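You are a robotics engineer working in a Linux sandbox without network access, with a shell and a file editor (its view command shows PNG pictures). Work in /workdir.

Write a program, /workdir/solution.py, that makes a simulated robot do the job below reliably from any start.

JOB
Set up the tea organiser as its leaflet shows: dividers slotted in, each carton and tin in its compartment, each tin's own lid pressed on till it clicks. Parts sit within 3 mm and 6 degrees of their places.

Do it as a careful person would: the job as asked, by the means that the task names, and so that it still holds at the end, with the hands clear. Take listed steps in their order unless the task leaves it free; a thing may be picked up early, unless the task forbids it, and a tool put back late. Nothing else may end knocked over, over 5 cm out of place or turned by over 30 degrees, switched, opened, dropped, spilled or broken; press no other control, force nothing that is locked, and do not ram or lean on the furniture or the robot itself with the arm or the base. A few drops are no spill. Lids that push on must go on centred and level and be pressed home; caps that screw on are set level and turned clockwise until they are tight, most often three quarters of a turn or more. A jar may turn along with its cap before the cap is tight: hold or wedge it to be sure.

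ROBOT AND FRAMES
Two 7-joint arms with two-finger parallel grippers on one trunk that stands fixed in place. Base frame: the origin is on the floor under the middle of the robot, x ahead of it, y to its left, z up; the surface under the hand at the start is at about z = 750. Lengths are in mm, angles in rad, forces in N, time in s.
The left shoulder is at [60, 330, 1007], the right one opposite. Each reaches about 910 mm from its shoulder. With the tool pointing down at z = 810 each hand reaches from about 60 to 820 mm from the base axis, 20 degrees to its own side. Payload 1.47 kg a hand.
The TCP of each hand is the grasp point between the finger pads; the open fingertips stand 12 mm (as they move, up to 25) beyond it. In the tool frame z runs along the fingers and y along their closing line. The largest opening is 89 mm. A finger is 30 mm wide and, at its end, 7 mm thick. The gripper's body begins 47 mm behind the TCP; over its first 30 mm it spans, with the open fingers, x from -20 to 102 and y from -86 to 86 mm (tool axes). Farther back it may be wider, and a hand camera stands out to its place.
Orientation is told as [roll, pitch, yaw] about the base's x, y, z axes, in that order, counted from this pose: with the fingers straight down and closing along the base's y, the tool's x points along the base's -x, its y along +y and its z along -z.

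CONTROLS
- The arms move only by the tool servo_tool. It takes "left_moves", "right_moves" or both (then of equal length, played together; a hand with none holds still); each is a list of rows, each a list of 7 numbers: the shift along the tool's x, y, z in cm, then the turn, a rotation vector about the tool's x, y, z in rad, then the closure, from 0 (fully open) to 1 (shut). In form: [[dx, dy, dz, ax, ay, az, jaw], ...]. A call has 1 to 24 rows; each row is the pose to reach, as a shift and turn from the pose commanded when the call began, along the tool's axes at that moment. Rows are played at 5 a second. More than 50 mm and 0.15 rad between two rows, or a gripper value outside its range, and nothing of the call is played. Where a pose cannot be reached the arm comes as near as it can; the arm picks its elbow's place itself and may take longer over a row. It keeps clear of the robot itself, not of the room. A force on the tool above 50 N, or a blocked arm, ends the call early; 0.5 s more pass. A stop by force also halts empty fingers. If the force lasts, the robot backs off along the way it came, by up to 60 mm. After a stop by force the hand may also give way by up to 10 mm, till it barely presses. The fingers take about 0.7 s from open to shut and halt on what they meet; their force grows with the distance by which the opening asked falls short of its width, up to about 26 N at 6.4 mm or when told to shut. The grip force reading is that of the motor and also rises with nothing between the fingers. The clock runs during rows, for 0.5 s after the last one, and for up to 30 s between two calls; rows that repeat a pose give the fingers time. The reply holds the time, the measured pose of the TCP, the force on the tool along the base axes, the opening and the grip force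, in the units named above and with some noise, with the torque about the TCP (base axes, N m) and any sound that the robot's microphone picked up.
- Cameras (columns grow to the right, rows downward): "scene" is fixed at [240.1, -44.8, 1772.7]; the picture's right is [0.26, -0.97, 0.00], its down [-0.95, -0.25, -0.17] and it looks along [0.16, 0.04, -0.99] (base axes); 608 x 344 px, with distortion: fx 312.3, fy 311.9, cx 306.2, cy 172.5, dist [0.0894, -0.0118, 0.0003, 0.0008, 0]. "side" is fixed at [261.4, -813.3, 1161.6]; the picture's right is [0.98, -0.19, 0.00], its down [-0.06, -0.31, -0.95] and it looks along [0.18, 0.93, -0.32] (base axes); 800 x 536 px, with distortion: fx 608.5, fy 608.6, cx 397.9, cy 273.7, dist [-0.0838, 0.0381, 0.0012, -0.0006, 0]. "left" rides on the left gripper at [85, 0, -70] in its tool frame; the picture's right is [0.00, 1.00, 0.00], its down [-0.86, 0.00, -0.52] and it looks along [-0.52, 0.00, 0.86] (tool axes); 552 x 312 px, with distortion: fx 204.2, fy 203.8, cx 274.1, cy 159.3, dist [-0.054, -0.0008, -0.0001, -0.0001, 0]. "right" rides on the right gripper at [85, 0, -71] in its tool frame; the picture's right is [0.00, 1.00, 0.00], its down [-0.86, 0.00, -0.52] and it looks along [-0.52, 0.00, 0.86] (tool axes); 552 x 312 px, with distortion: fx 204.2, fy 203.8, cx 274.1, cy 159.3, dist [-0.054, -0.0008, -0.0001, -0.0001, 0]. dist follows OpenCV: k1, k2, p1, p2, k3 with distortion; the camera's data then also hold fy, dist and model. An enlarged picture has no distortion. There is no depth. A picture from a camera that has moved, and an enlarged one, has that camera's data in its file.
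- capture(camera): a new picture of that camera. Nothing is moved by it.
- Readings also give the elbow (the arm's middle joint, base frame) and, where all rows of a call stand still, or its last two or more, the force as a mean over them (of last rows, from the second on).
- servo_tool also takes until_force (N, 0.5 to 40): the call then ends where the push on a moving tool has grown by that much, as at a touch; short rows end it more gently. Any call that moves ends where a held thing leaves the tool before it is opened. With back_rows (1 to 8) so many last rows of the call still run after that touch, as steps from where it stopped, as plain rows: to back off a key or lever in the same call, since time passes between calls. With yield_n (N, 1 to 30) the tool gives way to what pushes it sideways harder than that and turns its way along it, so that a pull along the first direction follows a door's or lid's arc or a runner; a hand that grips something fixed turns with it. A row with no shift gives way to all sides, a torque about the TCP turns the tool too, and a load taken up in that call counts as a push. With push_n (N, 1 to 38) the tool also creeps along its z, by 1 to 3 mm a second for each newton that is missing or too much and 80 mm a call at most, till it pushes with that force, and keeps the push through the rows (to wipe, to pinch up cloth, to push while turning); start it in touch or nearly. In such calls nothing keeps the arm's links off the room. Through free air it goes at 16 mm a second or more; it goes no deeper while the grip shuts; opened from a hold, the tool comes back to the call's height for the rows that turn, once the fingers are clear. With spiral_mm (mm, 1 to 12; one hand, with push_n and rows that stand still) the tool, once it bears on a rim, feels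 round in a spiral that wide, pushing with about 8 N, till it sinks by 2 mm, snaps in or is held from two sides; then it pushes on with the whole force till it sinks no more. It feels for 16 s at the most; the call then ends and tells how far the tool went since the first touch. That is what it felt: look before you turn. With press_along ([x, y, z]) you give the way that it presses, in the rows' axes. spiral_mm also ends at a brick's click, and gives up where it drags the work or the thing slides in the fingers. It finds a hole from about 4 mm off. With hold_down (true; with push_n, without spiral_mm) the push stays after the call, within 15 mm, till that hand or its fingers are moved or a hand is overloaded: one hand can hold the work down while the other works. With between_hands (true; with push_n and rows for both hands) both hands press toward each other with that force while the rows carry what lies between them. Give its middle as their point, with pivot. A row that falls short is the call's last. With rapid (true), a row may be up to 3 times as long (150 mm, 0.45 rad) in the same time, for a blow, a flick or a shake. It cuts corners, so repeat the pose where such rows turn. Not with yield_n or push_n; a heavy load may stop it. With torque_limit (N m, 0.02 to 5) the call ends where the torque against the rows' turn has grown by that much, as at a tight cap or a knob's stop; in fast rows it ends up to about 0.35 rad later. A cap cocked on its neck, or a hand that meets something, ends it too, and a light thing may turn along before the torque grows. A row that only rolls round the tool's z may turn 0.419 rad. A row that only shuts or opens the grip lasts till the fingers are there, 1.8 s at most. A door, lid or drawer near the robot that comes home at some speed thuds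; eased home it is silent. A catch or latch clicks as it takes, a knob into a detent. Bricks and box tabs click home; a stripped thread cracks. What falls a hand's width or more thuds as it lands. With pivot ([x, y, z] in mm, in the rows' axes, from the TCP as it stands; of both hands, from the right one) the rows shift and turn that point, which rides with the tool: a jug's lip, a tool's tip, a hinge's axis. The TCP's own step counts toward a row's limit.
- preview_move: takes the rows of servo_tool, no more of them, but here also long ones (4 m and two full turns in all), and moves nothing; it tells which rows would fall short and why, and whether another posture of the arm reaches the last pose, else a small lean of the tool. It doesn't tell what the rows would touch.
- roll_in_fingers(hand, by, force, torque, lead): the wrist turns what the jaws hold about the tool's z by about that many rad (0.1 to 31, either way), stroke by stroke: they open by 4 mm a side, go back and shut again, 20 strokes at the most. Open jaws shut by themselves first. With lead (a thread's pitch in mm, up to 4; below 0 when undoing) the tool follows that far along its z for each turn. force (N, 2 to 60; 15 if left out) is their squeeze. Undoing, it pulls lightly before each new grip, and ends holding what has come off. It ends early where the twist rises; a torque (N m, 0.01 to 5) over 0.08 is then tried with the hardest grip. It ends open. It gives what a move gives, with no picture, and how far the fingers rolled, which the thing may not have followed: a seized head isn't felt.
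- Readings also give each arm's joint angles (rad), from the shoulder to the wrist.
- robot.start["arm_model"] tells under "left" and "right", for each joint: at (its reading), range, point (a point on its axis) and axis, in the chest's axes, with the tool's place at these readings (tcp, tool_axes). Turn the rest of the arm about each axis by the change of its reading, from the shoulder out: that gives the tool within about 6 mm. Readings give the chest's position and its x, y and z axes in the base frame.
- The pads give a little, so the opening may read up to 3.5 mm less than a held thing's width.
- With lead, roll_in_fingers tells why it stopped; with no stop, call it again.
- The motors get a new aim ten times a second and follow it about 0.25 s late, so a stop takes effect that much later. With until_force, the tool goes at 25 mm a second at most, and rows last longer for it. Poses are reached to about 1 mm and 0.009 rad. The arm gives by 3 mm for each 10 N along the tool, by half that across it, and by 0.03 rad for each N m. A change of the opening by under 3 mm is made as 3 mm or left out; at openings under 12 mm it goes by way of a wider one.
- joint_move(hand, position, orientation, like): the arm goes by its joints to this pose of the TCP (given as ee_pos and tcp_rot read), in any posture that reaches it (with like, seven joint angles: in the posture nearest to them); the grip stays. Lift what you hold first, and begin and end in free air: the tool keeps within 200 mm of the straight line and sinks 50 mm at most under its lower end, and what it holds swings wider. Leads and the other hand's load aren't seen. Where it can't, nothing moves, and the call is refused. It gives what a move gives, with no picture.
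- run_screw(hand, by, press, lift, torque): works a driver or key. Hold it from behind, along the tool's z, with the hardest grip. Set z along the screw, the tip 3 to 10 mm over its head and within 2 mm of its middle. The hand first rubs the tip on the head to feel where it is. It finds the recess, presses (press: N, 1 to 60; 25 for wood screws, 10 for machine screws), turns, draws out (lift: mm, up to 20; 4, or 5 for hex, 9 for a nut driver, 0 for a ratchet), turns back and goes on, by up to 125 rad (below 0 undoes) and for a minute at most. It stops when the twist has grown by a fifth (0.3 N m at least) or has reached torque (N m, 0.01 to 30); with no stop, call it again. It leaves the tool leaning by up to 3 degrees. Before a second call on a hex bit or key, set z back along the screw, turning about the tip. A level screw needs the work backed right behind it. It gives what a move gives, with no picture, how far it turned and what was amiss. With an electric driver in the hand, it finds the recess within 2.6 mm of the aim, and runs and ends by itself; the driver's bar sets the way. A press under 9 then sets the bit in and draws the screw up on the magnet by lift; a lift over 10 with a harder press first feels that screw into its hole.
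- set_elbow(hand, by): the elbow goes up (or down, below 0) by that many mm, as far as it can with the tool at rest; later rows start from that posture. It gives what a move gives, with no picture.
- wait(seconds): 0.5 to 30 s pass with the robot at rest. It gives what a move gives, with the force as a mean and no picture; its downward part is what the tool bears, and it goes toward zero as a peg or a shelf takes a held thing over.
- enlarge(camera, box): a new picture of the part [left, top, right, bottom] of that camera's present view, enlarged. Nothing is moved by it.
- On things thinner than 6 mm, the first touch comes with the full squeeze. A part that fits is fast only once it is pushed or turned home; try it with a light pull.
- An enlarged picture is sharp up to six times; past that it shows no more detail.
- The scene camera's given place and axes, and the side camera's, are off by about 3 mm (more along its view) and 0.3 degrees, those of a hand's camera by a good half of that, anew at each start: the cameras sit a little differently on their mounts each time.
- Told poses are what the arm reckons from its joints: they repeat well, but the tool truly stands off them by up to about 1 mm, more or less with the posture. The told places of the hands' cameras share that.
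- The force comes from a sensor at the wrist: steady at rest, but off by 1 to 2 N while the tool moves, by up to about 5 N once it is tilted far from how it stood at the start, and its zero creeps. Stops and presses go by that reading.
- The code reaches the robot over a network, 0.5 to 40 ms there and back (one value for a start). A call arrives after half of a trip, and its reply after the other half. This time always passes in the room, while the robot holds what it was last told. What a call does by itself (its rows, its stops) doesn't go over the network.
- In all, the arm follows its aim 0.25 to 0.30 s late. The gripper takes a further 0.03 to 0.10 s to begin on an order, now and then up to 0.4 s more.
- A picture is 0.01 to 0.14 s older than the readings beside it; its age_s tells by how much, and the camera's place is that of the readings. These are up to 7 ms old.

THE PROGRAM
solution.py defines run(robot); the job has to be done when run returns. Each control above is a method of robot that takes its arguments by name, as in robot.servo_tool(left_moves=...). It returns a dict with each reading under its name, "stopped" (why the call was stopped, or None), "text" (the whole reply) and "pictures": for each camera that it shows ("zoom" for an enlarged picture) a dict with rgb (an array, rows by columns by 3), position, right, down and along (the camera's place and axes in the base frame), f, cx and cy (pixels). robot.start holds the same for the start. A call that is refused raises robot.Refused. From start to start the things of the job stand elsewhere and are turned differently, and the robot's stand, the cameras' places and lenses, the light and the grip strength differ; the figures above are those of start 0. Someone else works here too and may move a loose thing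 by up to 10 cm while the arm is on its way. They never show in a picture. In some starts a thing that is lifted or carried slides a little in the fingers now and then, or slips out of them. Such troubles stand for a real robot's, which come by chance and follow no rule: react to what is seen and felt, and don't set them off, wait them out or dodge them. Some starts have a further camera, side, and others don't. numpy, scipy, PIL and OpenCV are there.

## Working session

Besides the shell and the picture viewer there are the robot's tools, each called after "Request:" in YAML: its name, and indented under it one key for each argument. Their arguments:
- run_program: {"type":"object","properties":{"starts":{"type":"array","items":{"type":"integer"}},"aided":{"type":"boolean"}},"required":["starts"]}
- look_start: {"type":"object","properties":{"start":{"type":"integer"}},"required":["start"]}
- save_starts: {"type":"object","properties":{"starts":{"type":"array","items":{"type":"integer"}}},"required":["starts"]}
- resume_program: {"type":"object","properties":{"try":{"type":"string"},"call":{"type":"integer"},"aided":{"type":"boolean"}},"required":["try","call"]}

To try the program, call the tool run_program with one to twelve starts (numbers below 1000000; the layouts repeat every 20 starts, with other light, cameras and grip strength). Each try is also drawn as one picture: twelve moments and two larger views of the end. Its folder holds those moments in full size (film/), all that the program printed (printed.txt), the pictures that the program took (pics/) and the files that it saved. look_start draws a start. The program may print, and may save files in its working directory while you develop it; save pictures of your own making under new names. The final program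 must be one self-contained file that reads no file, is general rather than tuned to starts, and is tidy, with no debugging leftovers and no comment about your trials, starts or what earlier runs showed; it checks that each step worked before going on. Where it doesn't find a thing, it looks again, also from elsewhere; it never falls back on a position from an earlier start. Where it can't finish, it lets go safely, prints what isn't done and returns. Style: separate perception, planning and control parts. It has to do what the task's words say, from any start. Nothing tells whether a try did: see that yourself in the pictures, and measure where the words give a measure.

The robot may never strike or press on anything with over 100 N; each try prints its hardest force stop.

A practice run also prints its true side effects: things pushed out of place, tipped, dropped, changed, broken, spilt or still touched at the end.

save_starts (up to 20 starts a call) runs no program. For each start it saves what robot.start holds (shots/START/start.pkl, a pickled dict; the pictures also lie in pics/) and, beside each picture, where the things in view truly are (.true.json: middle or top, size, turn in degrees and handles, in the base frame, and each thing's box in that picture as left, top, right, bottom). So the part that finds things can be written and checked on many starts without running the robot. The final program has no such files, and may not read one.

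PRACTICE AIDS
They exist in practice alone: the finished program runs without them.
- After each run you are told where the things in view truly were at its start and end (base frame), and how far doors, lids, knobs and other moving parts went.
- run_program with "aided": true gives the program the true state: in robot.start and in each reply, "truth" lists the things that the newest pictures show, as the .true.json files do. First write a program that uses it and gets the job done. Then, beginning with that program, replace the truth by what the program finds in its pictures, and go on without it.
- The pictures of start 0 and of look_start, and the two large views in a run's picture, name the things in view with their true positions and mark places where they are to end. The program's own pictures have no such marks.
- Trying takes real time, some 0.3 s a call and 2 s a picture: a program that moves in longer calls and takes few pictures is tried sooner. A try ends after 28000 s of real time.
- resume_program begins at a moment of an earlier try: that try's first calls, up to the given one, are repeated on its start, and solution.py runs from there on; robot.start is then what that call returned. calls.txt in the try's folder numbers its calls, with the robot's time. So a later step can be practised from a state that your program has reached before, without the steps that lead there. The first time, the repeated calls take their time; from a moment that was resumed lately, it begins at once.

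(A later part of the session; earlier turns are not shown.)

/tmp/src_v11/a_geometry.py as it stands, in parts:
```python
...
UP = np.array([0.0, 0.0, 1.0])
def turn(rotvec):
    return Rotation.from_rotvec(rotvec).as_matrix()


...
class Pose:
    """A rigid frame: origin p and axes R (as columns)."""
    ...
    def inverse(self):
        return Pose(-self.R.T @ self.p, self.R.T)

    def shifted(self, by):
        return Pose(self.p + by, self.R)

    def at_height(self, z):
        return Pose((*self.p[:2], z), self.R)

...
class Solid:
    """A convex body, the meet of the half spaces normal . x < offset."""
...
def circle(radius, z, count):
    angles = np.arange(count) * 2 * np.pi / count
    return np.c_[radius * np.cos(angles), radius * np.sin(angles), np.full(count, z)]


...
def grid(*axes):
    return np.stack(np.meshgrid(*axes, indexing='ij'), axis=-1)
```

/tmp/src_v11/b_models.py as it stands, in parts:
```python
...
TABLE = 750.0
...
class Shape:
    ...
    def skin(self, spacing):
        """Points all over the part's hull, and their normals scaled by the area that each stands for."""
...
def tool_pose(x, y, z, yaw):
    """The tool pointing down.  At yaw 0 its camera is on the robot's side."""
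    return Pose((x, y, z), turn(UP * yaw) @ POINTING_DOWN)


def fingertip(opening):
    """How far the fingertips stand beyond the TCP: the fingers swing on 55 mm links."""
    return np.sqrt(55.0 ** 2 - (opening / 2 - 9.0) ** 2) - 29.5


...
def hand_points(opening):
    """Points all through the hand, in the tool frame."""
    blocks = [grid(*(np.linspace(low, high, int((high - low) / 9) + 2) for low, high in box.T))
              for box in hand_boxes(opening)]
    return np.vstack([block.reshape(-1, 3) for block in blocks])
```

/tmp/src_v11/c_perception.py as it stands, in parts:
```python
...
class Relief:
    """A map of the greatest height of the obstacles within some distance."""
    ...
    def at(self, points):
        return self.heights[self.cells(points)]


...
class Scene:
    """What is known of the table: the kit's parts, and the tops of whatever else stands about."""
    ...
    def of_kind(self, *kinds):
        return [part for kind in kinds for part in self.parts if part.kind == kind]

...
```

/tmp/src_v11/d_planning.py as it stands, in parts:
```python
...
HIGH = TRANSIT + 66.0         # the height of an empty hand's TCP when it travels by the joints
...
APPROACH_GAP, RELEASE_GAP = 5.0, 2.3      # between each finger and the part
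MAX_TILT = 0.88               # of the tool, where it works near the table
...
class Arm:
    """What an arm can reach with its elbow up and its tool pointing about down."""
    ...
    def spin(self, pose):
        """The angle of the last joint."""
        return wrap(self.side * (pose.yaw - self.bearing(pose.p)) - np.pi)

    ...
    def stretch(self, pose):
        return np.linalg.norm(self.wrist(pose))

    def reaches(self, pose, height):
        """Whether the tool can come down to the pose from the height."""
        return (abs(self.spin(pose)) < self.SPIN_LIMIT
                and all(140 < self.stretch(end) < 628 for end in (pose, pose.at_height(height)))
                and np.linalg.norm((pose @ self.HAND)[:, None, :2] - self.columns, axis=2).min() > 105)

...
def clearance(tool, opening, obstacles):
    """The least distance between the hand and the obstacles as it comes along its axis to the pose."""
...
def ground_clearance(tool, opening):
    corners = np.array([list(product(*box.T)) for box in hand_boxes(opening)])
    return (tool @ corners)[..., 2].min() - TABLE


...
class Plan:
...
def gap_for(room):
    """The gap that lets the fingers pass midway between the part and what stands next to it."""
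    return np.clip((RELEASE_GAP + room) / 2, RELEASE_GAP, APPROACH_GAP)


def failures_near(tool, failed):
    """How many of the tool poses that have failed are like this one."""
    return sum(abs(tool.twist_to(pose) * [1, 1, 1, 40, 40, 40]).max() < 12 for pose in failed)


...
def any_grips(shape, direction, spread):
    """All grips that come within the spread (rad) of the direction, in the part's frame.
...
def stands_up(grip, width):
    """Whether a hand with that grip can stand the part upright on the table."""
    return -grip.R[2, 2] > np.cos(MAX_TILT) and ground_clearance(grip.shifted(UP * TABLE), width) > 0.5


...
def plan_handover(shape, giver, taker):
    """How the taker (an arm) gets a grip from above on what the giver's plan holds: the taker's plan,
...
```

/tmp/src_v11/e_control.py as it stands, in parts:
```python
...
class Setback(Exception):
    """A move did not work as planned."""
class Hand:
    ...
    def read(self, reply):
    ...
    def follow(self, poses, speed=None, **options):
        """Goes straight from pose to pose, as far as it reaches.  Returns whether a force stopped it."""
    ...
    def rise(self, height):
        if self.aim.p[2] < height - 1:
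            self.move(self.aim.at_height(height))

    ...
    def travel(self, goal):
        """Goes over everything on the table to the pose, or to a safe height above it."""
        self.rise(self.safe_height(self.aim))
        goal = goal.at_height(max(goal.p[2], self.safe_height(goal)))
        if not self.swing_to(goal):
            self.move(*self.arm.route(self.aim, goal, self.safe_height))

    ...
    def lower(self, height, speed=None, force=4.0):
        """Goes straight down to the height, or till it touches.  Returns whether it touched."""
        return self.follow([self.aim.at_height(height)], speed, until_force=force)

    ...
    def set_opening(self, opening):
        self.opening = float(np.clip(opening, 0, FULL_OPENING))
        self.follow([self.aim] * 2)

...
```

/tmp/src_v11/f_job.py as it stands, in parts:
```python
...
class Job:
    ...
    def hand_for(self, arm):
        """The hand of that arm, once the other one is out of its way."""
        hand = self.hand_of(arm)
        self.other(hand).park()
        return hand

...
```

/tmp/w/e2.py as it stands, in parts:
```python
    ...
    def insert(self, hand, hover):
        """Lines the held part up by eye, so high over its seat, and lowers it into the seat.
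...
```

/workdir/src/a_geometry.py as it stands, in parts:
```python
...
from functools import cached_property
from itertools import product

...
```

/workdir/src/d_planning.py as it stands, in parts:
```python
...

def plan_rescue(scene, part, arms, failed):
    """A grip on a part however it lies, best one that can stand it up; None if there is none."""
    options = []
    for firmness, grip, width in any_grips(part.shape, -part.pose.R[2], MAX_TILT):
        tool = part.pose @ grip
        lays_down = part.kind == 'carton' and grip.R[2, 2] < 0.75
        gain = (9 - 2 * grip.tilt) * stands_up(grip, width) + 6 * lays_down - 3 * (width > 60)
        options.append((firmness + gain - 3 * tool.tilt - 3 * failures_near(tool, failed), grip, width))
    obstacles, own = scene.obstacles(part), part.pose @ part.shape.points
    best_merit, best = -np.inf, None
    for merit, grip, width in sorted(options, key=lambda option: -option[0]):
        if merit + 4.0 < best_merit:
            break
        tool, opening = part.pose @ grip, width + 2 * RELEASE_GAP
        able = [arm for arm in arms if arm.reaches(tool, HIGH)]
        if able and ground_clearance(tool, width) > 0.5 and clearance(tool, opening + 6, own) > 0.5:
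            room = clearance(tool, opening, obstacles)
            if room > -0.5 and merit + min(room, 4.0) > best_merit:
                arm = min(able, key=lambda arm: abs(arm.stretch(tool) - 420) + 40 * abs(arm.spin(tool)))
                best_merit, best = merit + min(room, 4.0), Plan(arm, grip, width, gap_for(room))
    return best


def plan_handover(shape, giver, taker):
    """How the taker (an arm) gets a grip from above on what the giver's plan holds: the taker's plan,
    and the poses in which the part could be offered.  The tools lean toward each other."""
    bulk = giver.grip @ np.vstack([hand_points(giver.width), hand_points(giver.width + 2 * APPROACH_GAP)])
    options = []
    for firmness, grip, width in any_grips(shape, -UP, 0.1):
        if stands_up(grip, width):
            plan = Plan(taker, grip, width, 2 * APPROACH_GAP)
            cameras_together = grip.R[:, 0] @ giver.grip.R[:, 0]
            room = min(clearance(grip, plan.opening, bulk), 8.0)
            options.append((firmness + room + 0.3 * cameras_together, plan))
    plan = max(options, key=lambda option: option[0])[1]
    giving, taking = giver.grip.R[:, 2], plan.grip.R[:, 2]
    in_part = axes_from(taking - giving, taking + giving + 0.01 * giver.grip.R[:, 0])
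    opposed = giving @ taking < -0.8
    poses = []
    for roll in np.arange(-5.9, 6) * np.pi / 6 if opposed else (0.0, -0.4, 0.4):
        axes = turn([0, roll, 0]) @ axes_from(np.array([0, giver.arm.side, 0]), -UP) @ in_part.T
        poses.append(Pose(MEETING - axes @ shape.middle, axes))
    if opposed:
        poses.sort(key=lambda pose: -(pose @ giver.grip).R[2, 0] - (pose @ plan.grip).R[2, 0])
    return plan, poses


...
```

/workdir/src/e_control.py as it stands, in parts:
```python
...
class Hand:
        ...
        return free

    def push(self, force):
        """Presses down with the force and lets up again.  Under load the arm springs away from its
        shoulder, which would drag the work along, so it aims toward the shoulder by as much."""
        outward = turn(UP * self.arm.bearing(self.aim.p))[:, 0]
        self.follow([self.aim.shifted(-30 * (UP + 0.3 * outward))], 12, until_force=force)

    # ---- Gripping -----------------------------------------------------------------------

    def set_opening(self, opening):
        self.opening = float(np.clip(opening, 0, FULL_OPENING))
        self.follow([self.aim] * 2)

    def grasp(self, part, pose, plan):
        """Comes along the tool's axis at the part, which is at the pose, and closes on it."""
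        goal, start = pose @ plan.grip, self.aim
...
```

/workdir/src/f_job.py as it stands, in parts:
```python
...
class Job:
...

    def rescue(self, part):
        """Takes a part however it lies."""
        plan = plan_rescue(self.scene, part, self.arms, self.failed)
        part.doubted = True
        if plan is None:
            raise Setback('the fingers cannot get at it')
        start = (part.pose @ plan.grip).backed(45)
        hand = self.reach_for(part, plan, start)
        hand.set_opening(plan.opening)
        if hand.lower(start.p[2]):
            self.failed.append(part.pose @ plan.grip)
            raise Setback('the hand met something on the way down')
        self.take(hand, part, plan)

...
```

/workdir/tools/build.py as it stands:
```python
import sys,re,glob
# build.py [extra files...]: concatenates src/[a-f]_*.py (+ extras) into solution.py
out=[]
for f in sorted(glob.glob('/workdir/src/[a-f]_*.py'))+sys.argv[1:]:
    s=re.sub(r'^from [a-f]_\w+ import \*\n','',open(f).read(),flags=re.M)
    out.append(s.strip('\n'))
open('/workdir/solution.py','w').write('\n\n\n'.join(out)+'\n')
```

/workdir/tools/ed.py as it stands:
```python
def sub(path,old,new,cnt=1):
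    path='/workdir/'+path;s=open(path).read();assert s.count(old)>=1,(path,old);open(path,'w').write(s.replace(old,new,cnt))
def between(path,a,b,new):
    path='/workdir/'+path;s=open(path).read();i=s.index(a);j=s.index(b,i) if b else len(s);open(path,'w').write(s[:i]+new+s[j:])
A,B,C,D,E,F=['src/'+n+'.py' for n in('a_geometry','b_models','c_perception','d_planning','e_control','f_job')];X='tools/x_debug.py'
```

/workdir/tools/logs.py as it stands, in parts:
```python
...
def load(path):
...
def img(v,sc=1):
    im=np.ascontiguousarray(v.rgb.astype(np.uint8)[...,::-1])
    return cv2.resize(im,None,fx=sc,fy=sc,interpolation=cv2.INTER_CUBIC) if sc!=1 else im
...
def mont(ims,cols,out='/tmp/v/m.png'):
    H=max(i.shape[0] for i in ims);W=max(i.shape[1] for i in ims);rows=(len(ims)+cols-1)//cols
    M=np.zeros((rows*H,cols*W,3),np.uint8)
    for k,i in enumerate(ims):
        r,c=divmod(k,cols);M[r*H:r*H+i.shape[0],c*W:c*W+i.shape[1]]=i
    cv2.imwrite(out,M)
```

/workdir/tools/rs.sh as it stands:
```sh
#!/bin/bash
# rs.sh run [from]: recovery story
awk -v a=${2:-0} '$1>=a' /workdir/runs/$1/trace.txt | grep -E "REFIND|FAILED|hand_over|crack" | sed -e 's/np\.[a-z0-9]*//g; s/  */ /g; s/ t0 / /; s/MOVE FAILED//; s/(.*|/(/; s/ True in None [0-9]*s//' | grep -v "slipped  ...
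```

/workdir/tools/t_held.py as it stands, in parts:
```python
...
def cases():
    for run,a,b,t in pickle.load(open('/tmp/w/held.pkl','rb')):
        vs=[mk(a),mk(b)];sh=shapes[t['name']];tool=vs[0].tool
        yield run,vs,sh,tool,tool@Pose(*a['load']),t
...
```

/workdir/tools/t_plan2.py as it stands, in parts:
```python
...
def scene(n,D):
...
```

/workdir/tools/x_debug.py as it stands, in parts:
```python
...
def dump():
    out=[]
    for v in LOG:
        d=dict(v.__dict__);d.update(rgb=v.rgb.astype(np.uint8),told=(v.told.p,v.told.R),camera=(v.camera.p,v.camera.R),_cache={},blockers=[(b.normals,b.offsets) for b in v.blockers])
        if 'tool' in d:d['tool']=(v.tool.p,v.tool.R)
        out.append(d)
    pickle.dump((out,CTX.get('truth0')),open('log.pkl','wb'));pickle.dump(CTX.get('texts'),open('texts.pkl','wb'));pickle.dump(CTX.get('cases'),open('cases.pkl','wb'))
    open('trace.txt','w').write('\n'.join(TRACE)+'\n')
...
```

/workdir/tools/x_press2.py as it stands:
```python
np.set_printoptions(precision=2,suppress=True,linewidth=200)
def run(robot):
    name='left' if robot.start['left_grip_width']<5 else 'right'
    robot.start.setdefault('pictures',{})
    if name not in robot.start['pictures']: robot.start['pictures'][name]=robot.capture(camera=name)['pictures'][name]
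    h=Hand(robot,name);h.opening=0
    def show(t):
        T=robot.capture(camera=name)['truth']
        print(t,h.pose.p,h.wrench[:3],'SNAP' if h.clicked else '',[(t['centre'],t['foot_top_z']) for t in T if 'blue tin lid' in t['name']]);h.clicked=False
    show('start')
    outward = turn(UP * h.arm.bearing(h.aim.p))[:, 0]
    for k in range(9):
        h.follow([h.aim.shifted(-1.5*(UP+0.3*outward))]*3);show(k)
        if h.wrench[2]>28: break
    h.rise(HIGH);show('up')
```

```bash
cd /workdir && sed -i "s/'blue tin lid' in/'red tin lid' in/; s/range(9)/range(14)/; s/h.follow(\[h.aim.shifted(-1.5\*(UP+0.3\*outward))\]\*3);show(k)/h.follow([h.aim.shifted(-1.5*(UP+0.3*outward))]*3);c=h.clicked;show(k)/; s/if h.wrench\[2\]>28: break/if h.wrench[2]>28 or c: break/" tools/x_press2.py && python3 tools/build.py tools/x_press2.py; grep -E "^40[67] " runs/046_start81/trace.txt | cut -c1-100
```

```text
406 t619    s r 6 {'until_force': 3.0} [509.1, 61.5, 852.2] [0.0, 0.0, -0.672] w 0.0 F [0.1, 0.3, 0.
406 t619 point_at right red lid(508.9 61.1 815.0|51.6 t0.0) -> 850.76
407 t622    s r 14 {'until_force': 26} [508.4, 60.9, 849.1] [0.016, -0.003, -0.672] w 0.0 F [-0.4, -
407 t622 heard_click -> True
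407 t622 press_lid right red lidNone -> None
```

Request:
resume_program:
  try: "046_start81"
  call: 406
  aided: true

```text
start 81: the program ran to its end; ended at 634 s after 28 calls; force stops 0; side effects: none; picture: runs/050_start81/film.png
truly, at the start (base frame, mm): tea organiser middle [541.0, -6.0, 771.0], turned -91.0 degrees; long divider middle [421.0, -1.0, 772.0], turned -95.0 degrees; short divider middle [351.0, 5.0, 772.0], turned -95.0 degrees; short divider middle [386.0, 2.0, 772.0], turned -95.0 degrees; red tea tin middle [464.0, -177.0, 783.0], turned -50.0 degrees; green tea tin middle [375.0, -176.0, 783.0], turned 131.0 degrees; blue tea tin middle [566.0, -198.0, 783.0], turned -113.0 degrees; sugar carton middle [521.0, 168.0, 794.0], turned 111.0 degrees; stirrer carton middle [714.0, 187.0, 806.0], turned 94.0 degrees; sweetener carton middle [427.0, 224.0, 784.0], turned -127.0 degrees; red tin lid middle [694.0, -50.0, 755.0], turned -104.0 degrees; green tin lid middle [666.0, -162.0, 755.0], turned -109.0 degrees; blue tin lid middle [685.0, 45.0, 755.0], turned -8.0 degrees; large paper cup middle [393.0, 340.0, 796.0], turned -43.0 degrees; divider stand middle [386.0, 2.0, 757.0], turned -95.0 degrees; medium paper cup middle [553.0, 315.0, 789.0], turned -70.0 degrees
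truly, at the end (base frame, mm): tea organiser middle [541.0, -5.0, 771.0], turned -91.0 degrees; long divider middle [541.0, -6.0, 774.0], turned -91.0 degrees; short divider middle [541.0, -38.0, 774.0], turned 179.0 degrees; short divider middle [541.0, 27.0, 774.0], turned 179.0 degrees; red tea tin middle [507.0, 58.0, 789.0], turned -92.0 degrees; green tea tin middle [508.0, -5.0, 789.0], turned -91.0 degrees; blue tea tin middle [507.0, -70.0, 789.0], turned -89.0 degrees; sugar carton middle [575.0, 58.0, 800.0], turned 89.0 degrees; stirrer carton middle [573.0, -7.0, 812.0], turned -1.0 degrees; sweetener carton middle [573.0, -71.0, 790.0], turned 179.0 degrees; red tin lid middle [507.0, 58.0, 819.0], turned -52.0 degrees; green tin lid middle [508.0, -5.0, 819.0], turned -87.0 degrees; blue tin lid middle [685.0, 45.0, 755.0], turned -8.0 degrees; divider stand middle [386.0, 2.0, 757.0], turned -95.0 degrees; small paper cup middle [388.0, 460.0, 780.0], turned -43.0 degrees; large paper cup middle [393.0, 340.0, 796.0], turned -43.0 degrees
start [509.1  61.4 852.1] [0.1 0.3 0.4]  [([509.0, 60.0, 821.0], [815.0, 826.0])]
0 [508.7  60.6 850.4] [0.3 0.  0.1]  [([509.0, 60.0, 821.0], [815.0, 826.0])]
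1 [508.8  60.8 850.1] [0.5 0.2 1.6]  [([509.0, 60.0, 821.0], [815.0, 826.0])]
2 [508.5  60.5 850. ] [0.6 0.5 3.4]  [([509.0, 60.0, 820.0], [815.0, 826.0])]
3 [508.5  60.6 849.9] [-0.1  0.1  6.1]  [([509.0, 60.0, 820.0], [815.0, 826.0])]
4 [508.4  60.6 849.8] [0.7 0.6 7.2]  [([509.0, 60.0, 820.0], [815.0, 826.0])]
5 [508.5  60.6 849.8] [0.1 0.2 8.4]  [([509.0, 60.0, 820.0], [815.0, 826.0])]
6 [508.7  60.8 849.7] [-0.6 -0.7 11.4]  [([509.0, 60.0, 820.0], [815.0, 826.0])]
7 [508.8  60.9 849.6] [-0.5 -0.4 12.3]  [([509.0, 60.0, 820.0], [815.0, 826.0])]
8 [508.8  60.8 849.5] [-0.1  0.  14.6]  [([510.0, 60.0, 820.0], [815.0, 825.0])]
9 [508.8  61.1 849.5] [ 0.  -0.8 16. ]  [([510.0, 61.0, 820.0], [815.0, 826.0])]
10 [508.9  61.1 849.2] [-0.4 -0.2 18.5]  [([510.0, 61.0, 820.0], [815.0, 825.0])]
11 [508.7  61.4 848.4] [ 0.  -0.7 18.8] SNAP [([510.0, 61.0, 819.0], [814.0, 824.0])]
up [504.6  57.6 949.5] [0.1 0.  0.4]  [([507.0, 58.0, 819.0], [814.0, 825.0])]
```

```bash
cd /workdir; python3 tools/build.py tools/x_debug.py; tools/rs.sh 046_start86 150 | head -8; python3 - <<'EOF'
import sys;sys.path.insert(0,'tools')
from logs import *
V,T=load('runs/046_start86/log.pkl')
vs=[v for v in V if 160<=v.call<=169]
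print([(v.call,v.tag) for v in vs])
mont([img(v) for v in vs[:3]],3)
EOF
```

```text
168 REFIND right short divider(59.8 t90.0) err [-0.4 -0.4 0.5] true [423.0, -30.0, 752.0] -90.0 90
168  right short divider the fingers cannot get at it
175 REFIND right short divider(144.8 t90.0) err [ 0.1 -0.1 0.5] true [423.0, -30.0, 752.0] -90.0 90
175  right short divider the fingers cannot get at it
182 REFIND right short divider(90.3 t90.0) err [-0.9 0.1 0.5] true [423.0, -30.0, 752.0] -90.0 90
182  right short divider the fingers cannot get at it
189 REFIND right short divider(83.2 t90.0) err [-0.2 -0.4 0.5] true [423.0, -30.0, 752.0] -90.0 90
189  right short divider the fingers cannot get at it
[(164, 'look_around'), (166, 'look_around'), (168, 'look_around')]
```

View /tmp/v/m.png

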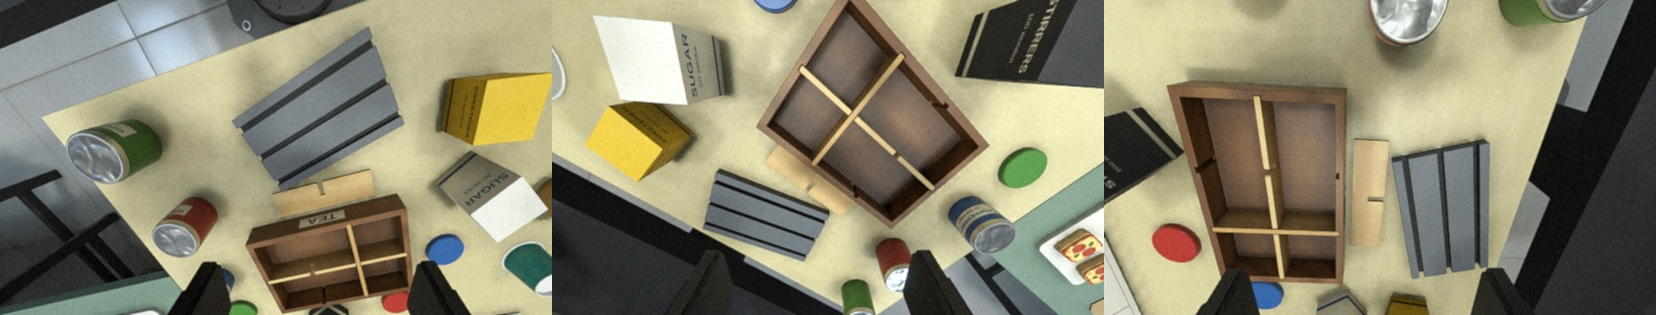

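```bash
cd /workdir && python3 - <<'EOF'
import sys; sys.path.insert(0,'tools')
from ed import *
between(D,"def plan_rescue(","def plan_handover(",'''def rescue_grips(part, failed):
    """The grips that a part allows as it lies, each with its merit and width.  The best come first:
    those that can stand it up."""
    options, own = [], part.pose @ part.shape.points
    for firmness, grip, width in any_grips(part.shape, -part.pose.R[2], MAX_TILT):
        tool = part.pose @ grip
        lays_down = part.kind == 'carton' and grip.R[2, 2] < 0.75
        gain = (9 - 2 * grip.tilt) * stands_up(grip, width) + 6 * lays_down - 3 * (width > 60)
        options.append((firmness + gain - 3 * tool.tilt - 3 * failures_near(tool, failed), grip, width))
    for merit, grip, width in sorted(options, key=lambda option: -option[0]):
        tool = part.pose @ grip
        if ground_clearance(tool, width) > 0.5 and clearance(tool, width + 2 * RELEASE_GAP + 6, own) > 0.5:
            yield merit, grip, width


def easiest_arm(arms, *poses):
    """The arm that comes down to the poses with most ease; None if neither can."""
    able = [arm for arm in arms if all(arm.reaches(pose, HIGH) for pose in poses)]
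    return min(able, key=lambda arm: abs(arm.stretch(poses[0]) - 420) + 40 * abs(arm.spin(poses[0])),
               default=None)


def plan_rescue(scene, part, arms, failed):
    """The best grip on a part however it lies that the things around leave room for, or None."""
    obstacles = scene.obstacles(part)
    best_merit, best = -np.inf, None
    for merit, grip, width in rescue_grips(part, failed):
        if merit + 4.0 < best_merit:
            break
        arm = easiest_arm(arms, part.pose @ grip)
        room = clearance(part.pose @ grip, width + 2 * RELEASE_GAP, obstacles)
        if arm and room > -0.5 and merit + min(room, 4.0) > best_merit:
            best_merit, best = merit + min(room, 4.0), Plan(arm, grip, width, gap_for(room))
    return best


def ways_out(scene, part, arms):
    """Straight shifts, the shortest first, that bring a part to where there is room to grip it."""
    points, obstacles = part.pose @ part.shape.skin(6.0)[0], scene.obstacles(part)
    solids, clutter = scene.solids(part), Relief(scene.clutter, 5.0)
    grips = [(part.pose @ grip, width) for _, grip, width in islice(rescue_grips(part, []), 16)]

    def gap(shift):
        free = (clutter.at(points + shift) <= TABLE).all() and scene.table.distance(points + shift).min() < -25
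        return min(solid.distance(points + shift).min() for solid in solids) if free else -np.inf

    def has_room(shift):
        return any(clearance(tool.shifted(shift), width + 2 * APPROACH_GAP, obstacles) > 1.5
                   and easiest_arm(arms, tool.shifted(shift)) for tool, width in grips)

    directions, least = circle(1, 0, 72), min(gap(0.0), 1.0) - 0.7
    for distance in np.arange(8, 160, 8.0):
        directions = [direction for direction in directions if gap(distance * direction) > least]
        yield from filter(has_room, (distance * direction for direction in directions))


def plan_drag(scene, part, arms):
    """How shut fingers can draw a part into the open: the arm, and the tool's poses as it bears on
    the part before and after.  None if there is no way."""
    points, obstacles = part.pose @ part.shape.skin(2.0)[0], scene.obstacles(part)
    offsets = sorted(grid(*[np.arange(-14, 15, 7.0)] * 2).reshape(-1, 2), key=np.linalg.norm)
    for shift, offset in product(islice(ways_out(scene, part, arms), 3), offsets):
        options = []
        for yaw in np.arange(24) * np.pi / 12:
            tips = tool_pose(*(points.mean(axis=0)[:2] + offset), TABLE, yaw)
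            under = points[(abs(tips.inverse() @ points)[:, :2] < (13, 5)).all(axis=1)]
            start = tips.at_height(under[:, 2].max(initial=TABLE) + fingertip(0))
            path = [start.shifted(share * shift) for share in np.linspace(0, 1, 5)]
            if len(under) and (arm := easiest_arm(arms, *path)):
                options.append((min(clearance(pose, 0, obstacles) for pose in path), arm, start, path[-1]))
        room, *plan = max(options, key=lambda option: option[0], default=[0.0])
        if room > 1.0:
            return plan
    return None


''')
sub(A,"from itertools import product","from itertools import islice, product")
sub(E,"""    # ---- Gripping ---""","""    def drag(self, start, end):
        \"\"\"Bears lightly on what lies under the shut fingers at the start, and draws it to the end.\"\"\"
        self.set_opening(0)
        if not self.lower(start.p[2] + 8):
            self.lower(start.p[2] - 6, 8, 3.0)
        if abs(self.pose.p[2] - start.p[2]) < 5:
            bearing = self.aim.shifted(-4 * UP)
            self.follow([bearing, *[bearing.shifted(end.p - start.p)] * 2], 30)

    # ---- Gripping ---""")
sub(F,"""    def rescue(self, part):
        \"\"\"Takes a part however it lies.\"\"\"
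        plan = plan_rescue(self.scene, part, self.arms, self.failed)
        part.doubted = True
        if plan is None:
            raise Setback('the fingers cannot get at it')
""","""    def draw_out(self, part):
        \"\"\"Slides a part to where the fingers can get round it.\"\"\"
        plan = plan_drag(self.scene, part, self.arms)
        if plan is None:
            raise Setback('the fingers cannot get at it')
        arm, start, end = plan
        hand = self.hand_for(arm)
        hand.travel(start)
        hand.drag(start, end)
        part.pose = part.pose.shifted(end.p - start.p)
        hand.rise(HIGH)

    def rescue(self, part):
        \"\"\"Takes a part however it lies, or first makes that possible.\"\"\"
        plan = plan_rescue(self.scene, part, self.arms, self.failed)
        part.doubted = True
        if plan is None:
            return self.draw_out(part)
""")
EOF
python3 tools/build.py tools/x_debug.py; cat tools/t_cases.py | head -40; cat tools/x_drop.py
```

```text
import sys,time,glob;sys.path.insert(0,'/workdir/tools')
from t_any import *
def truth_of(T,part,near):
    w=part.name.split();ts=[t for t in T or [] if (part.kind=='divider' and ' '.join(w[-2:]) in t['name']) or (part.kind!='divider' and w[0] in t['name'] and t['name'].endswith(w[-1]))]
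    return min(ts,key=lambda t:np.linalg.norm(t['centre']-near)) if ts else None
def collect():
    out=[]
    for f in sorted(glob.glob('/workdir/runs/*/cases.pkl')):
        cs=pickle.load(open(f,'rb'))
        if not cs: continue
        L,_=pickle.load(open(f.replace('cases','log'),'rb'))
        for c in cs:
            if c['part'] in('organiser','stand') or not c['truth']: continue
            c['views']=[d for d in L if d['call'] in c['calls'] and d['tag'] in('look_around','overview')];c['id']=f.split('/')[-2]+':%d'%max(c['calls']);out.append(c)
    pickle.dump(out,open('/tmp/cases.pkl','wb'));print(len(out))
def build(c):
    S=Scene();V=[]
    for p in S.parts: p.pose=c['poses'][p.name] and Pose(*c['poses'][p.name])
    by={p.name:p for p in S.parts}
    for p in S.parts: p.holder=by.get(c['holders'][p.name])
    S.table=Solid(*c['table']);S.clutter=c['clutter']
    for d in c['views']:
        v=View.__new__(View);v.__dict__.update(d);v._cache={};v.told=Pose(*d['told']);v.camera=Pose(*d['camera']);v.rgb=d['rgb'].astype(np.float32);v.blockers=[Solid(*b) for b in d['blockers']];V.append(v)
    return S,by[c['part']],V
def solve(c):
    S,p,V=build(c);t0=time.time()
    pose=search_any_way(p,V,c['area'],S,[p.pose,p.home.pose@p.place]);pose=pose and pose.pose
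    m=(pose or p.pose)@p.shape.middle;t=truth_of(c['truth'],p,m)
    inside=t and ((np.array(t['centre'][:2])>c['area'][0]-15)&(np.array(t['centre'][:2])<c['area'][1]+15)).all()
    if pose is None: return pose,not inside,'%s %s NONE inside=%s'%(c['id'],p.name,inside)
    if t is None: return pose,False,'%s %s no truth, found %s'%(c['id'],p.name,m.round(0))
    e=m-t['centre'];tilt=np.degrees(np.arccos(np.clip(pose.R[2,2],-1,1)))
    return pose,np.linalg.norm(e)<2.5 and abs(tilt-t['tilt'])<4,'%s %s err %s tilt %.0f/%d top %.0f yaw %d %.0fs'%(c['id'],p.name,e.round(1),tilt,t['tilt'],np.degrees(np.arctan2(pose.R[1,2],pose.R[0,2])),t['yaw'],time.time()-t0)
def cases(*keys): return [c for c in pickle.load(open('/tmp/cases.pkl','rb')) if not keys or any(k in c['id']+' '+c['part'] for k in keys)]
import c_perception as CP
LAST={}
_ei=CP.Evidence.__init__
def ei(s,*a): _ei(s,*a);LAST['e']=s;LAST['solids']=a[3].solids(a[0])
CP.Evidence.__init__=ei
def one(c):
# practice harness: opens the fingers during the first carry of a part
DROP_KINDS={'divider':0,'carton':0,'tin':1,'lid':1};DROPPED=set()
_carry=Hand.carry
def _cr(s,goal,scene):
    rng=CTX.setdefault('rng',np.random.default_rng(int(abs(s.robot.start['left_ee_pos'][0])*1000+abs(s.robot.start['pictures']['scene']['position'][0])*77)))
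    part=s.part
    if part.name not in DROPPED:
        DROPPED.add(part.name)
        if rng.random()<DROP_KINDS[part.kind]:
            at=int(rng.integers(5,20))
            def drop(k):
                key=s.name+'_moves';rows=k[key];i=min(at,len(rows)-3)
                c=float(np.clip(1-(s.width+14)/89,0,1))
                k[key]=rows[:i]+[r[:6]+[c] for r in rows[i:i+3]]
                CTX['drop']=None;tr('DROP',part.name,'row',i);return True
            CTX['drop']=drop
    return _carry(s,goal,scene)
Hand.carry=_cr
```

```bash
cd /workdir && python3 - <<'EOF'
import sys; sys.path.insert(0,'tools')
from ed import *
sub(D,"points, obstacles = part.pose @ part.shape.skin(6.0)[0], scene.obstacles(part)","points, obstacles = part.pose @ part.shape.points, scene.obstacles(part)")
EOF
cat > tools/t_drag.py <<'EOF'
import sys,pickle,time,glob;sys.path.insert(0,'/workdir/src')
from d_planning import *
from multiprocessing import Pool
np.set_printoptions(precision=1,suppress=True)
def build(c):
    S=Scene()
    for p in S.parts: p.pose=c['poses'][p.name] and Pose(*c['poses'][p.name])
    by={p.name:p for p in S.parts}
    for p in S.parts: p.holder=by.get(c['holders'][p.name])
    S.table=Solid(*c['table']);S.clutter=c['clutter'];return S,by[c['part']]
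arms=[Arm(-1),Arm(1)]
def trial(a):
    c,seed=a;S,p=build(c);rng=np.random.default_rng(seed);p.holder=None
    for _ in range(3000):
        if p.kind=='lid': R=turn([np.pi*rng.integers(2),0,0])
        else: R=turn([np.pi/2,0,0])
        R=turn(UP*(S.organiser.pose.yaw+rng.integers(4)*np.pi/2+rng.normal()*0.25))@R
        m=S.organiser.pose.p+np.r_[rng.uniform(-170,170,2),0]
        pose=Pose(m-R@p.shape.middle,R);pose=pose.shifted(UP*(TABLE-(pose@p.shape.points)[:,2].min()))
        pts=pose@p.shape.points;g=min(s.distance(pts).min() for s in S.solids(p))
        if 0.3<g<12 and (Relief(S.clutter,5.).at(pts)<=TABLE).all(): break
    p.pose=pose;t=time.time()
    if plan_rescue(S,p,arms,[]): return p.kind,'grip',time.time()-t,0
    t=time.time();r=plan_drag(S,p,arms);dt=time.time()-t
    if not r: return p.kind,'none',dt,0
    sh=r[2].p-r[1].p;p.pose=p.pose.shifted(sh)
    return p.kind,'drag' if plan_rescue(S,p,arms,[]) else 'drag-nogrip',dt,np.linalg.norm(sh)
if __name__=='__main__':
    c=pickle.load(open('/workdir/runs/046_start86/cases.pkl','rb'))[0];S,p=build(c);p.pose=Pose(*c['found']);t=time.time()
    r=plan_drag(S,p,arms);print(r and (r[0].side,r[1].p,np.degrees(r[1].yaw),r[2].p-r[1].p),time.time()-t)
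    cs=[]
    for f in sorted(glob.glob('/workdir/runs/0[34]*/cases.pkl')):
        for c in (pickle.load(open(f,'rb')) or [])[:2]:
            if c['part'] not in('organiser','stand') and 'table' in c and all(k in c['poses'] for k in [q.name for q in S.parts]): cs.append(c)
    jobs=[(c,k) for c in cs for k in range(3)];print(len(jobs))
    with Pool(6) as P: R=P.map(trial,jobs)
    print(sorted(Counter(r[:2] for r in R).items()));print('time max',max(r[2] for r in R),'shifts',sorted(int(round(r[3])) for r in R if r[3]))
EOF
OMP_NUM_THREADS=1 timeout 550 python3 tools/t_drag.py
```

```text
(1, array([422.6, -30.4, 779.8]), np.float64(-0.0), array([ 0., 72.,  0.])) 12.841607570648193
132
[(('carton', 'grip'), 45), (('divider', 'grip'), 15), (('divider', 'none'), 3), (('lid', 'drag'), 1), (('lid', 'grip'), 23), (('tin', 'grip'), 45)]
time max 99.38781023025513 shifts [16]
```

```bash
cd /workdir && cat > /tmp/prof.py <<'EOF'
import sys;sys.path.insert(0,'/workdir/tools')
from t_drag import *
import cProfile,pstats
c=pickle.load(open('/workdir/runs/046_start86/cases.pkl','rb'))[0];S,p=build(c);p.pose=Pose(*c['found'])
print(len(S.obstacles(p)),len(p.shape.points),len(S.solids(p)))
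for m,g,w in islice(rescue_grips(p,[]),16): print(round(m,1),g.p,np.degrees((p.pose@g).tilt).round(),w)
cProfile.run('r=plan_drag(S,p,arms)','/tmp/p.out');pstats.Stats('/tmp/p.out').sort_stats('cumtime').print_stats(9)
EOF
OMP_NUM_THREADS=1 python3 /tmp/prof.py | cut -c1-130 | grep -v '^$'
```

```text
27210 582 24
2.0 [  0.  -23.3  18. ] 0.0 36.0
2.0 [  0.  -23.3  18. ] 0.0 36.0
0.9 [-20.  -23.3  18. ] 0.0 36.0
0.9 [-20.  -23.3  18. ] 0.0 36.0
0.9 [ 20.  -23.3  18. ] 0.0 36.0
0.9 [ 20.  -23.3  18. ] 0.0 36.0
-0.0 [ 40.  -23.3  18. ] 0.0 36.0
-0.0 [ 40.  -23.3  18. ] 0.0 36.0
-0.0 [-40.  -23.3  18. ] 0.0 36.0
-0.0 [-40.  -23.3  18. ] 0.0 36.0
Sun Dec 27 14:38:43 2026    /tmp/p.out
         139131 function calls (138915 primitive calls) in 12.067 seconds
   Ordered by: cumulative time
   List reduced from 180 to 9 due to restriction <9>
   ncalls  tottime  percall  cumtime  percall filename:lineno(function)
        1    0.000    0.000   12.067   12.067 {built-in method builtins.exec}
        1    0.000    0.000   12.067   12.067 <string>:1(<module>)
        1    0.005    0.005   12.067   12.067 /workdir/src/d_planning.py:268(plan_drag)
     1137    4.711    0.004   11.043    0.010 /workdir/src/d_planning.py:100(clearance)
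        4    0.002    0.001   10.817    2.704 /workdir/src/d_planning.py:248(ways_out)
      101    0.001    0.000   10.362    0.103 /workdir/src/d_planning.py:258(has_room)
      139    0.004    0.000   10.361    0.075 {built-in method builtins.any}
     1108    0.349    0.000   10.357    0.009 /workdir/src/d_planning.py:259(<genexpr>)
    18004    5.335    0.000    5.335    0.000 {method 'reduce' of 'numpy.ufunc' objects}
```

```bash
cd /workdir && python3 - <<'EOF'
import sys; sys.path.insert(0,'tools')
from ed import *
between(D,"def ways_out(","def plan_handover(",'''def way_out(scene, part, arms):
    """The shortest straight shift that brings a part to where there is room to grip it, or None."""
    points, solids = part.pose @ part.shape.points, scene.solids(part)
    obstacles, clutter = Relief(scene.obstacles(part), 5.0), Relief(scene.clutter, 5.0)
    tools = [(part.pose @ grip, part.pose @ grip @ hand_points(width + 2 * RELEASE_GAP))
             for _, grip, width in islice(rescue_grips(part, []), 16)]

    def gap(moved):
        free = (clutter.at(moved) <= TABLE).all() and scene.table.distance(moved.mean(axis=0)) < -15
        return min(solid.distance(moved).min() for solid in solids) if free else -np.inf

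    directions, least = circle(1, 0, 72), min(gap(points), 1.0) - 0.7
    for distance in np.arange(8, 170, 8.0):
        directions = [direction for direction in directions if gap(points + distance * direction) > least]
        for shift, (tool, hand) in product(distance * np.array(directions), tools):
            if (obstacles.at(hand + shift) < hand[:, 2]).all() and easiest_arm(arms, tool.shifted(shift)):
                return shift
    return None


def plan_drag(scene, part, shift, arms):
    """The arm and the pose in which its shut fingers can bear on a part and shift it so, or None."""
    points, obstacles = part.pose @ part.shape.skin(2.0)[0], scene.obstacles(part)
    for offset in sorted(grid(*[np.arange(-14, 15, 7.0)] * 2).reshape(-1, 2), key=np.linalg.norm):
        options = []
        for yaw in np.arange(24) * np.pi / 12:
            tips = tool_pose(*(points.mean(axis=0)[:2] + offset), TABLE, yaw)
            under = points[(abs(tips.inverse() @ points)[:, :2] < (13, 5)).all(axis=1)]
            start = tips.at_height(under[:, 2].max(initial=TABLE) + fingertip(0))
            path = [start.shifted(share * shift) for share in (0, 0.5, 1)]
            if len(under) and (arm := easiest_arm(arms, *path)):
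                options.append((min(clearance(pose, 0, obstacles) for pose in path), arm, start))
        room, *plan = max(options, key=lambda option: option[0], default=[0.0])
        if room > 1.0:
            return plan
    return None


''')
between(E,"    def drag(","    # ---- Gripping ---",'''    def drag(self, height, shift):
        """Bears lightly on what the shut fingers meet at about the height, and draws it along."""
        self.set_opening(0)
        if not self.lower(height + 8):
            self.lower(height - 6, 8, 3.0)
        if abs(self.pose.p[2] - height) < 5:
            bearing = self.aim.shifted(-4 * UP)
            self.follow([bearing, *[bearing.shifted(shift)] * 2], 30)

''')
between(F,"        plan = plan_drag(","    def rescue(",'''        shift = way_out(self.scene, part, self.arms)
        if shift is None or not (plan := plan_drag(self.scene, part, shift, self.arms)):
            raise Setback('the fingers cannot get at it')
        arm, start = plan
        hand = self.hand_for(arm)
        hand.travel(start)
        hand.drag(start.p[2], shift)
        part.pose = part.pose.shifted(shift)
        hand.rise(HIGH)

''')
s=open('tools/t_drag.py').read()
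s=s.replace("t=time.time();r=plan_drag(S,p,arms);dt=time.time()-t","t=time.time();sh=way_out(S,p,arms);r=sh is not None and plan_drag(S,p,sh,arms);dt=time.time()-t")
s=s.replace("if not r: return p.kind,'none',dt,0","if not r: print(p.name,sh,(S.organiser.pose.inverse()@p.pose).p,np.degrees(np.arctan2(*(S.organiser.pose.inverse()@p.pose).R[1::-1,0])),'stand',(S.organiser.pose.inverse()@S.stand.pose).p,p.pose.p);return p.kind,'none',dt,0")
s=s.replace("sh=r[2].p-r[1].p;","")
s=s.replace("r=plan_drag(S,p,arms);print(r and (r[0].side,r[1].p,np.degrees(r[1].yaw),r[2].p-r[1].p),time.time()-t)","sh=way_out(S,p,arms);r=plan_drag(S,p,sh,arms);print(sh,r and (r[0].side,r[1].p,np.degrees(r[1].yaw)),time.time()-t)")
s=s.replace("jobs=[(c,k) for c in cs for k in range(3)]","jobs=[(c,k+100*i) for i,c in enumerate(cs) for k in range(14 if 'divider' in c['part'] else 4 if 'lid' in c['part'] else 1)]")
open('tools/t_drag.py','w').write(s)
EOF
OMP_NUM_THREADS=1 timeout 550 python3 tools/t_drag.py
```

```text
[-16.7  94.5   0. ] (1, array([422.6, -30.4, 779.8]), np.float64(-0.0)) 1.6791794300079346
146
long divider None [-116.3  -30.8    2.5] -91.92207160095789 stand [  23.9 -171.     0. ] [472.   66.4 752.5]
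long divider None [-146.2  -13.4    2.5] 91.66916974190936 stand [  23.9 -171.     0. ] [489.4  96.3 752.5]
left short divider None [-115.7 -142.6    2.5] -117.48389387341835 stand [ -10.6 -154.7    0. ] [304.3 165.8 752.5]
left short divider None [ 83.3 113.2   2.5] -7.3765144466917585 stand [ -10.6 -154.7    0. ] [561.6 -31.2 752.5]
right short divider None [ -13.9 -115.8    2.5] -177.3713117407765 stand [ -25.9 -183.9    0. ] [402.5 -24.7 752.5]
right short divider None [ -15.9 -108.5    2.5] 178.47257294077377 stand [ -26.5 -184.1    0. ] [410.2 -22.5 752.5]
right short divider None [ 88.7 133.    2.5] 111.93244748587722 stand [ -26.5 -184.1    0. ] [ 651.4 -127.7  752.5]
right short divider None [  29.7 -107.8    2.5] 179.51698838402652 stand [ -26.5 -184.1    0. ] [410.7 -68.2 752.5]
red lid [-29.  108.2   0. ] [-23.  126.9  11.2] 154.9102753188815 stand [  53.8 -170.5    0. ] [693.9 -75.6 761.2]
red lid [-41.  112.8   0. ] [-22.3 138.9   0. ] -173.26305372905375 stand [  53.8 -170.5    0. ] [705.8 -76.6 750. ]
[(('carton', 'grip'), 15), (('divider', 'drag'), 12), (('divider', 'grip'), 64), (('divider', 'none'), 8), (('lid', 'drag'), 1), (('lid', 'grip'), 29), (('lid', 'none'), 2), (('tin', 'grip'), 15)]
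time max 20.600756406784058 shifts [16, 16, 16, 16, 24, 24, 24, 32, 32, 40, 48, 80, 152]
```

```bash
cd /workdir && python3 - <<'EOF'
s=open('tools/t_drag.py').read()
s=s.replace("    if not r: print(","    if not r: pickle.dump((c,p.pose.p,p.pose.R),open('/tmp/none_%d.pkl'%seed,'wb'))\n    if not r: 0 and print(")
open('tools/t_drag.py','w').write(s)
EOF
rm -f /tmp/none_*.pkl; OMP_NUM_THREADS=1 timeout 550 python3 tools/t_drag.py | tail -2; cat > tools/t_dragview.py <<'EOF'
import sys;sys.path.insert(0,'/workdir/tools')
from t_drag import *
from logs import mont
ims=[]
for f in sorted(glob.glob('/tmp/none_*.pkl'))[:10]:
    c,pp,R=pickle.load(open(f,'rb'));S,p=build(c);p.pose=Pose(pp,R);m=p.pose@p.shape.middle
    g=grid(m[0]+np.arange(160,-160,-1.),m[1]+np.arange(160,-160,-1.),[0.])[:,:,0]
    h=Relief(S.obstacles(p),0.).at(g)-TABLE;im=np.dstack([np.where(h>0,90+h*1.4,30).clip(0,255)]*3).astype(np.uint8)
    im[S.table.distance(g)>-15]//=2;im[...,0][Relief(S.clutter,5.).at(g)>TABLE]=255
    q=(m[:2]+160-(p.pose@p.shape.points)[:,:2]).astype(int);im[q[:,0],q[:,1]]=(0,255,255);im[0]=im[:,0]=255;ims.append(im)
mont(ims,5)
EOF
python3 tools/t_dragview.py
```

```text
[(('carton', 'grip'), 15), (('divider', 'drag'), 12), (('divider', 'grip'), 64), (('divider', 'none'), 8), (('lid', 'drag'), 1), (('lid', 'grip'), 29), (('lid', 'none'), 2), (('tin', 'grip'), 15)]
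time max 21.92468762397766 shifts [16, 16, 16, 16, 24, 24, 24, 32, 32, 40, 48, 80, 152]
```

View /tmp/v/m.png

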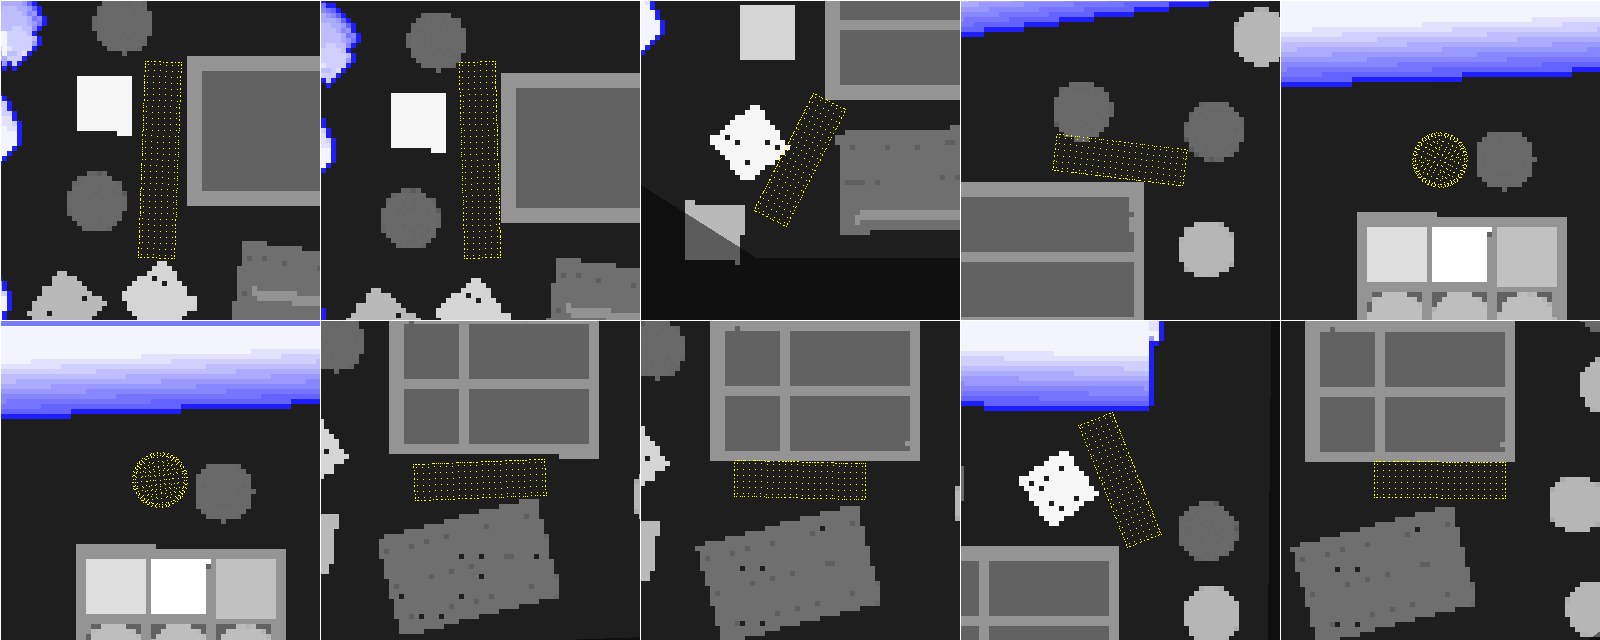

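```bash
cd /workdir && python3 - <<'EOF'
import sys; sys.path.insert(0,'tools')
from ed import *
between(D,"def way_out(","def plan_drag(",'''def way_out(scene, part, arms):
    """The shortest straight shift that brings a part to where there is room to grip it, or None."""
    points, solids, obstacles = part.pose @ part.shape.points, scene.solids(part), scene.obstacles(part)
    heights, clutter = Relief(obstacles, 0.0), Relief(scene.clutter, 5.0)
    tools = [(part.pose @ grip, part.pose @ grip @ hand_points(width + 2), width + 2 * RELEASE_GAP)
             for _, grip, width in islice(rescue_grips(part, []), 16)]

    def gap(moved):
        free = (clutter.at(moved) <= TABLE).all() and scene.table.distance(moved.mean(axis=0)) < -15
        return min(solid.distance(moved).min() for solid in solids) if free else -np.inf

    directions, least = circle(1, 0, 120), min(gap(points), 1.0) - 1.5
    for distance in np.arange(5, 170, 5.0):
        directions = [direction for direction in directions if gap(points + distance * direction) > least]
        for shift, (tool, hand, opening) in product(distance * np.array(directions), tools):
            if ((heights.at(hand + shift) < hand[:, 2]).all() and easiest_arm(arms, tool.shifted(shift))
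                    and clearance(tool.shifted(shift), opening, obstacles) > 2.0):
                return shift
    return None


''')
EOF
rm -f /tmp/none_*.pkl; OMP_NUM_THREADS=1 timeout 570 python3 tools/t_drag.py | tail -4; ls /tmp/none_*.pkl; python3 tools/t_dragview.py
```

```text
[-14.6  68.5   0. ] (1, array([422.6, -30.4, 779.8]), np.float64(-0.0)) 3.048471450805664
146
[(('carton', 'grip'), 15), (('divider', 'drag'), 16), (('divider', 'grip'), 64), (('divider', 'none'), 4), (('lid', 'grip'), 29), (('lid', 'none'), 3), (('tin', 'grip'), 15)]
time max 45.83529806137085 shifts [5, 5, 5, 10, 10, 10, 15, 20, 20, 20, 45, 45, 55, 65, 70, 115]
/tmp/none_1707.pkl
/tmp/none_1708.pkl
/tmp/none_3309.pkl
/tmp/none_3801.pkl
/tmp/none_3802.pkl
/tmp/none_4002.pkl
/tmp/none_4303.pkl
```

```bash
cd /workdir && grep -E "^(159|16[0-3]) " runs/046_start86/trace.txt | cut -c1-110 | head -8; cat > tools/x_restore.py <<'EOF'
# practice harness for resume_program: surveys anew, then takes the scene from a saved case
CASE=('/workdir/runs/046_start86/cases.pkl',0)
_survey=Job.survey
def _sv(s):
    _survey(s);c=pickle.load(open(CASE[0],'rb'))[CASE[1]];by={p.name:p for p in s.scene.parts}
    for p in s.scene.of_kind('divider'):
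        p.pose=Pose(*c['poses'][p.name]);p.holder=by.get(c['holders'][p.name])
        if p.holder is s.scene.organiser: p.pose=p.holder.pose@p.place
    by[c['part']].doubted=True;s.scene.clutter=c['clutter']
Job.survey=_sv
_run2=run
def run(robot):
    pics={n:robot.capture(camera=n)['pictures'][n] for n in('left','right','scene')}
    r=robot.wait(seconds=0.5);r['pictures']=pics;r['truth']=robot.capture(camera='scene').get('truth');robot.start=r
    _run2(robot)
EOF
python3 tools/build.py tools/x_debug.py tools/x_restore.py
```

```text
159 t258    s r 24  [406.9, -57.3, 855.8] [-0.003, 0.0, -2.302] w 0.0 F [-0.4, 0.4, 0.2] [-0.09, -0.07, 0.0] q
159 t258 bring_over right SETBACK it slipped out of the fingers
159 t258 put right SETBACK it slipped out of the fingers
159 t258 move_to_seat right right short dividerNone SETBACK it slipped out of the fingers
159 t258 bring_home right short dividerNone SETBACK it slipped out of the fingers
159 t258 MOVE FAILED right short divider it slipped out of the fingers
160 t259    s r 2  [406.7, -57.3, 856.1] [-0.002, -0.002, -2.302] w 14.0 F [-0.5, 0.3, 0.1] [-0.08, -0.07, -0.
161 t262    s r 4  [405.6, -56.8, 949.4] [-0.002, 0.0, -2.302] w 14.0 F [-0.4, 0.0, 0.2] [-0.03, -0.05, 0.0] q
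```

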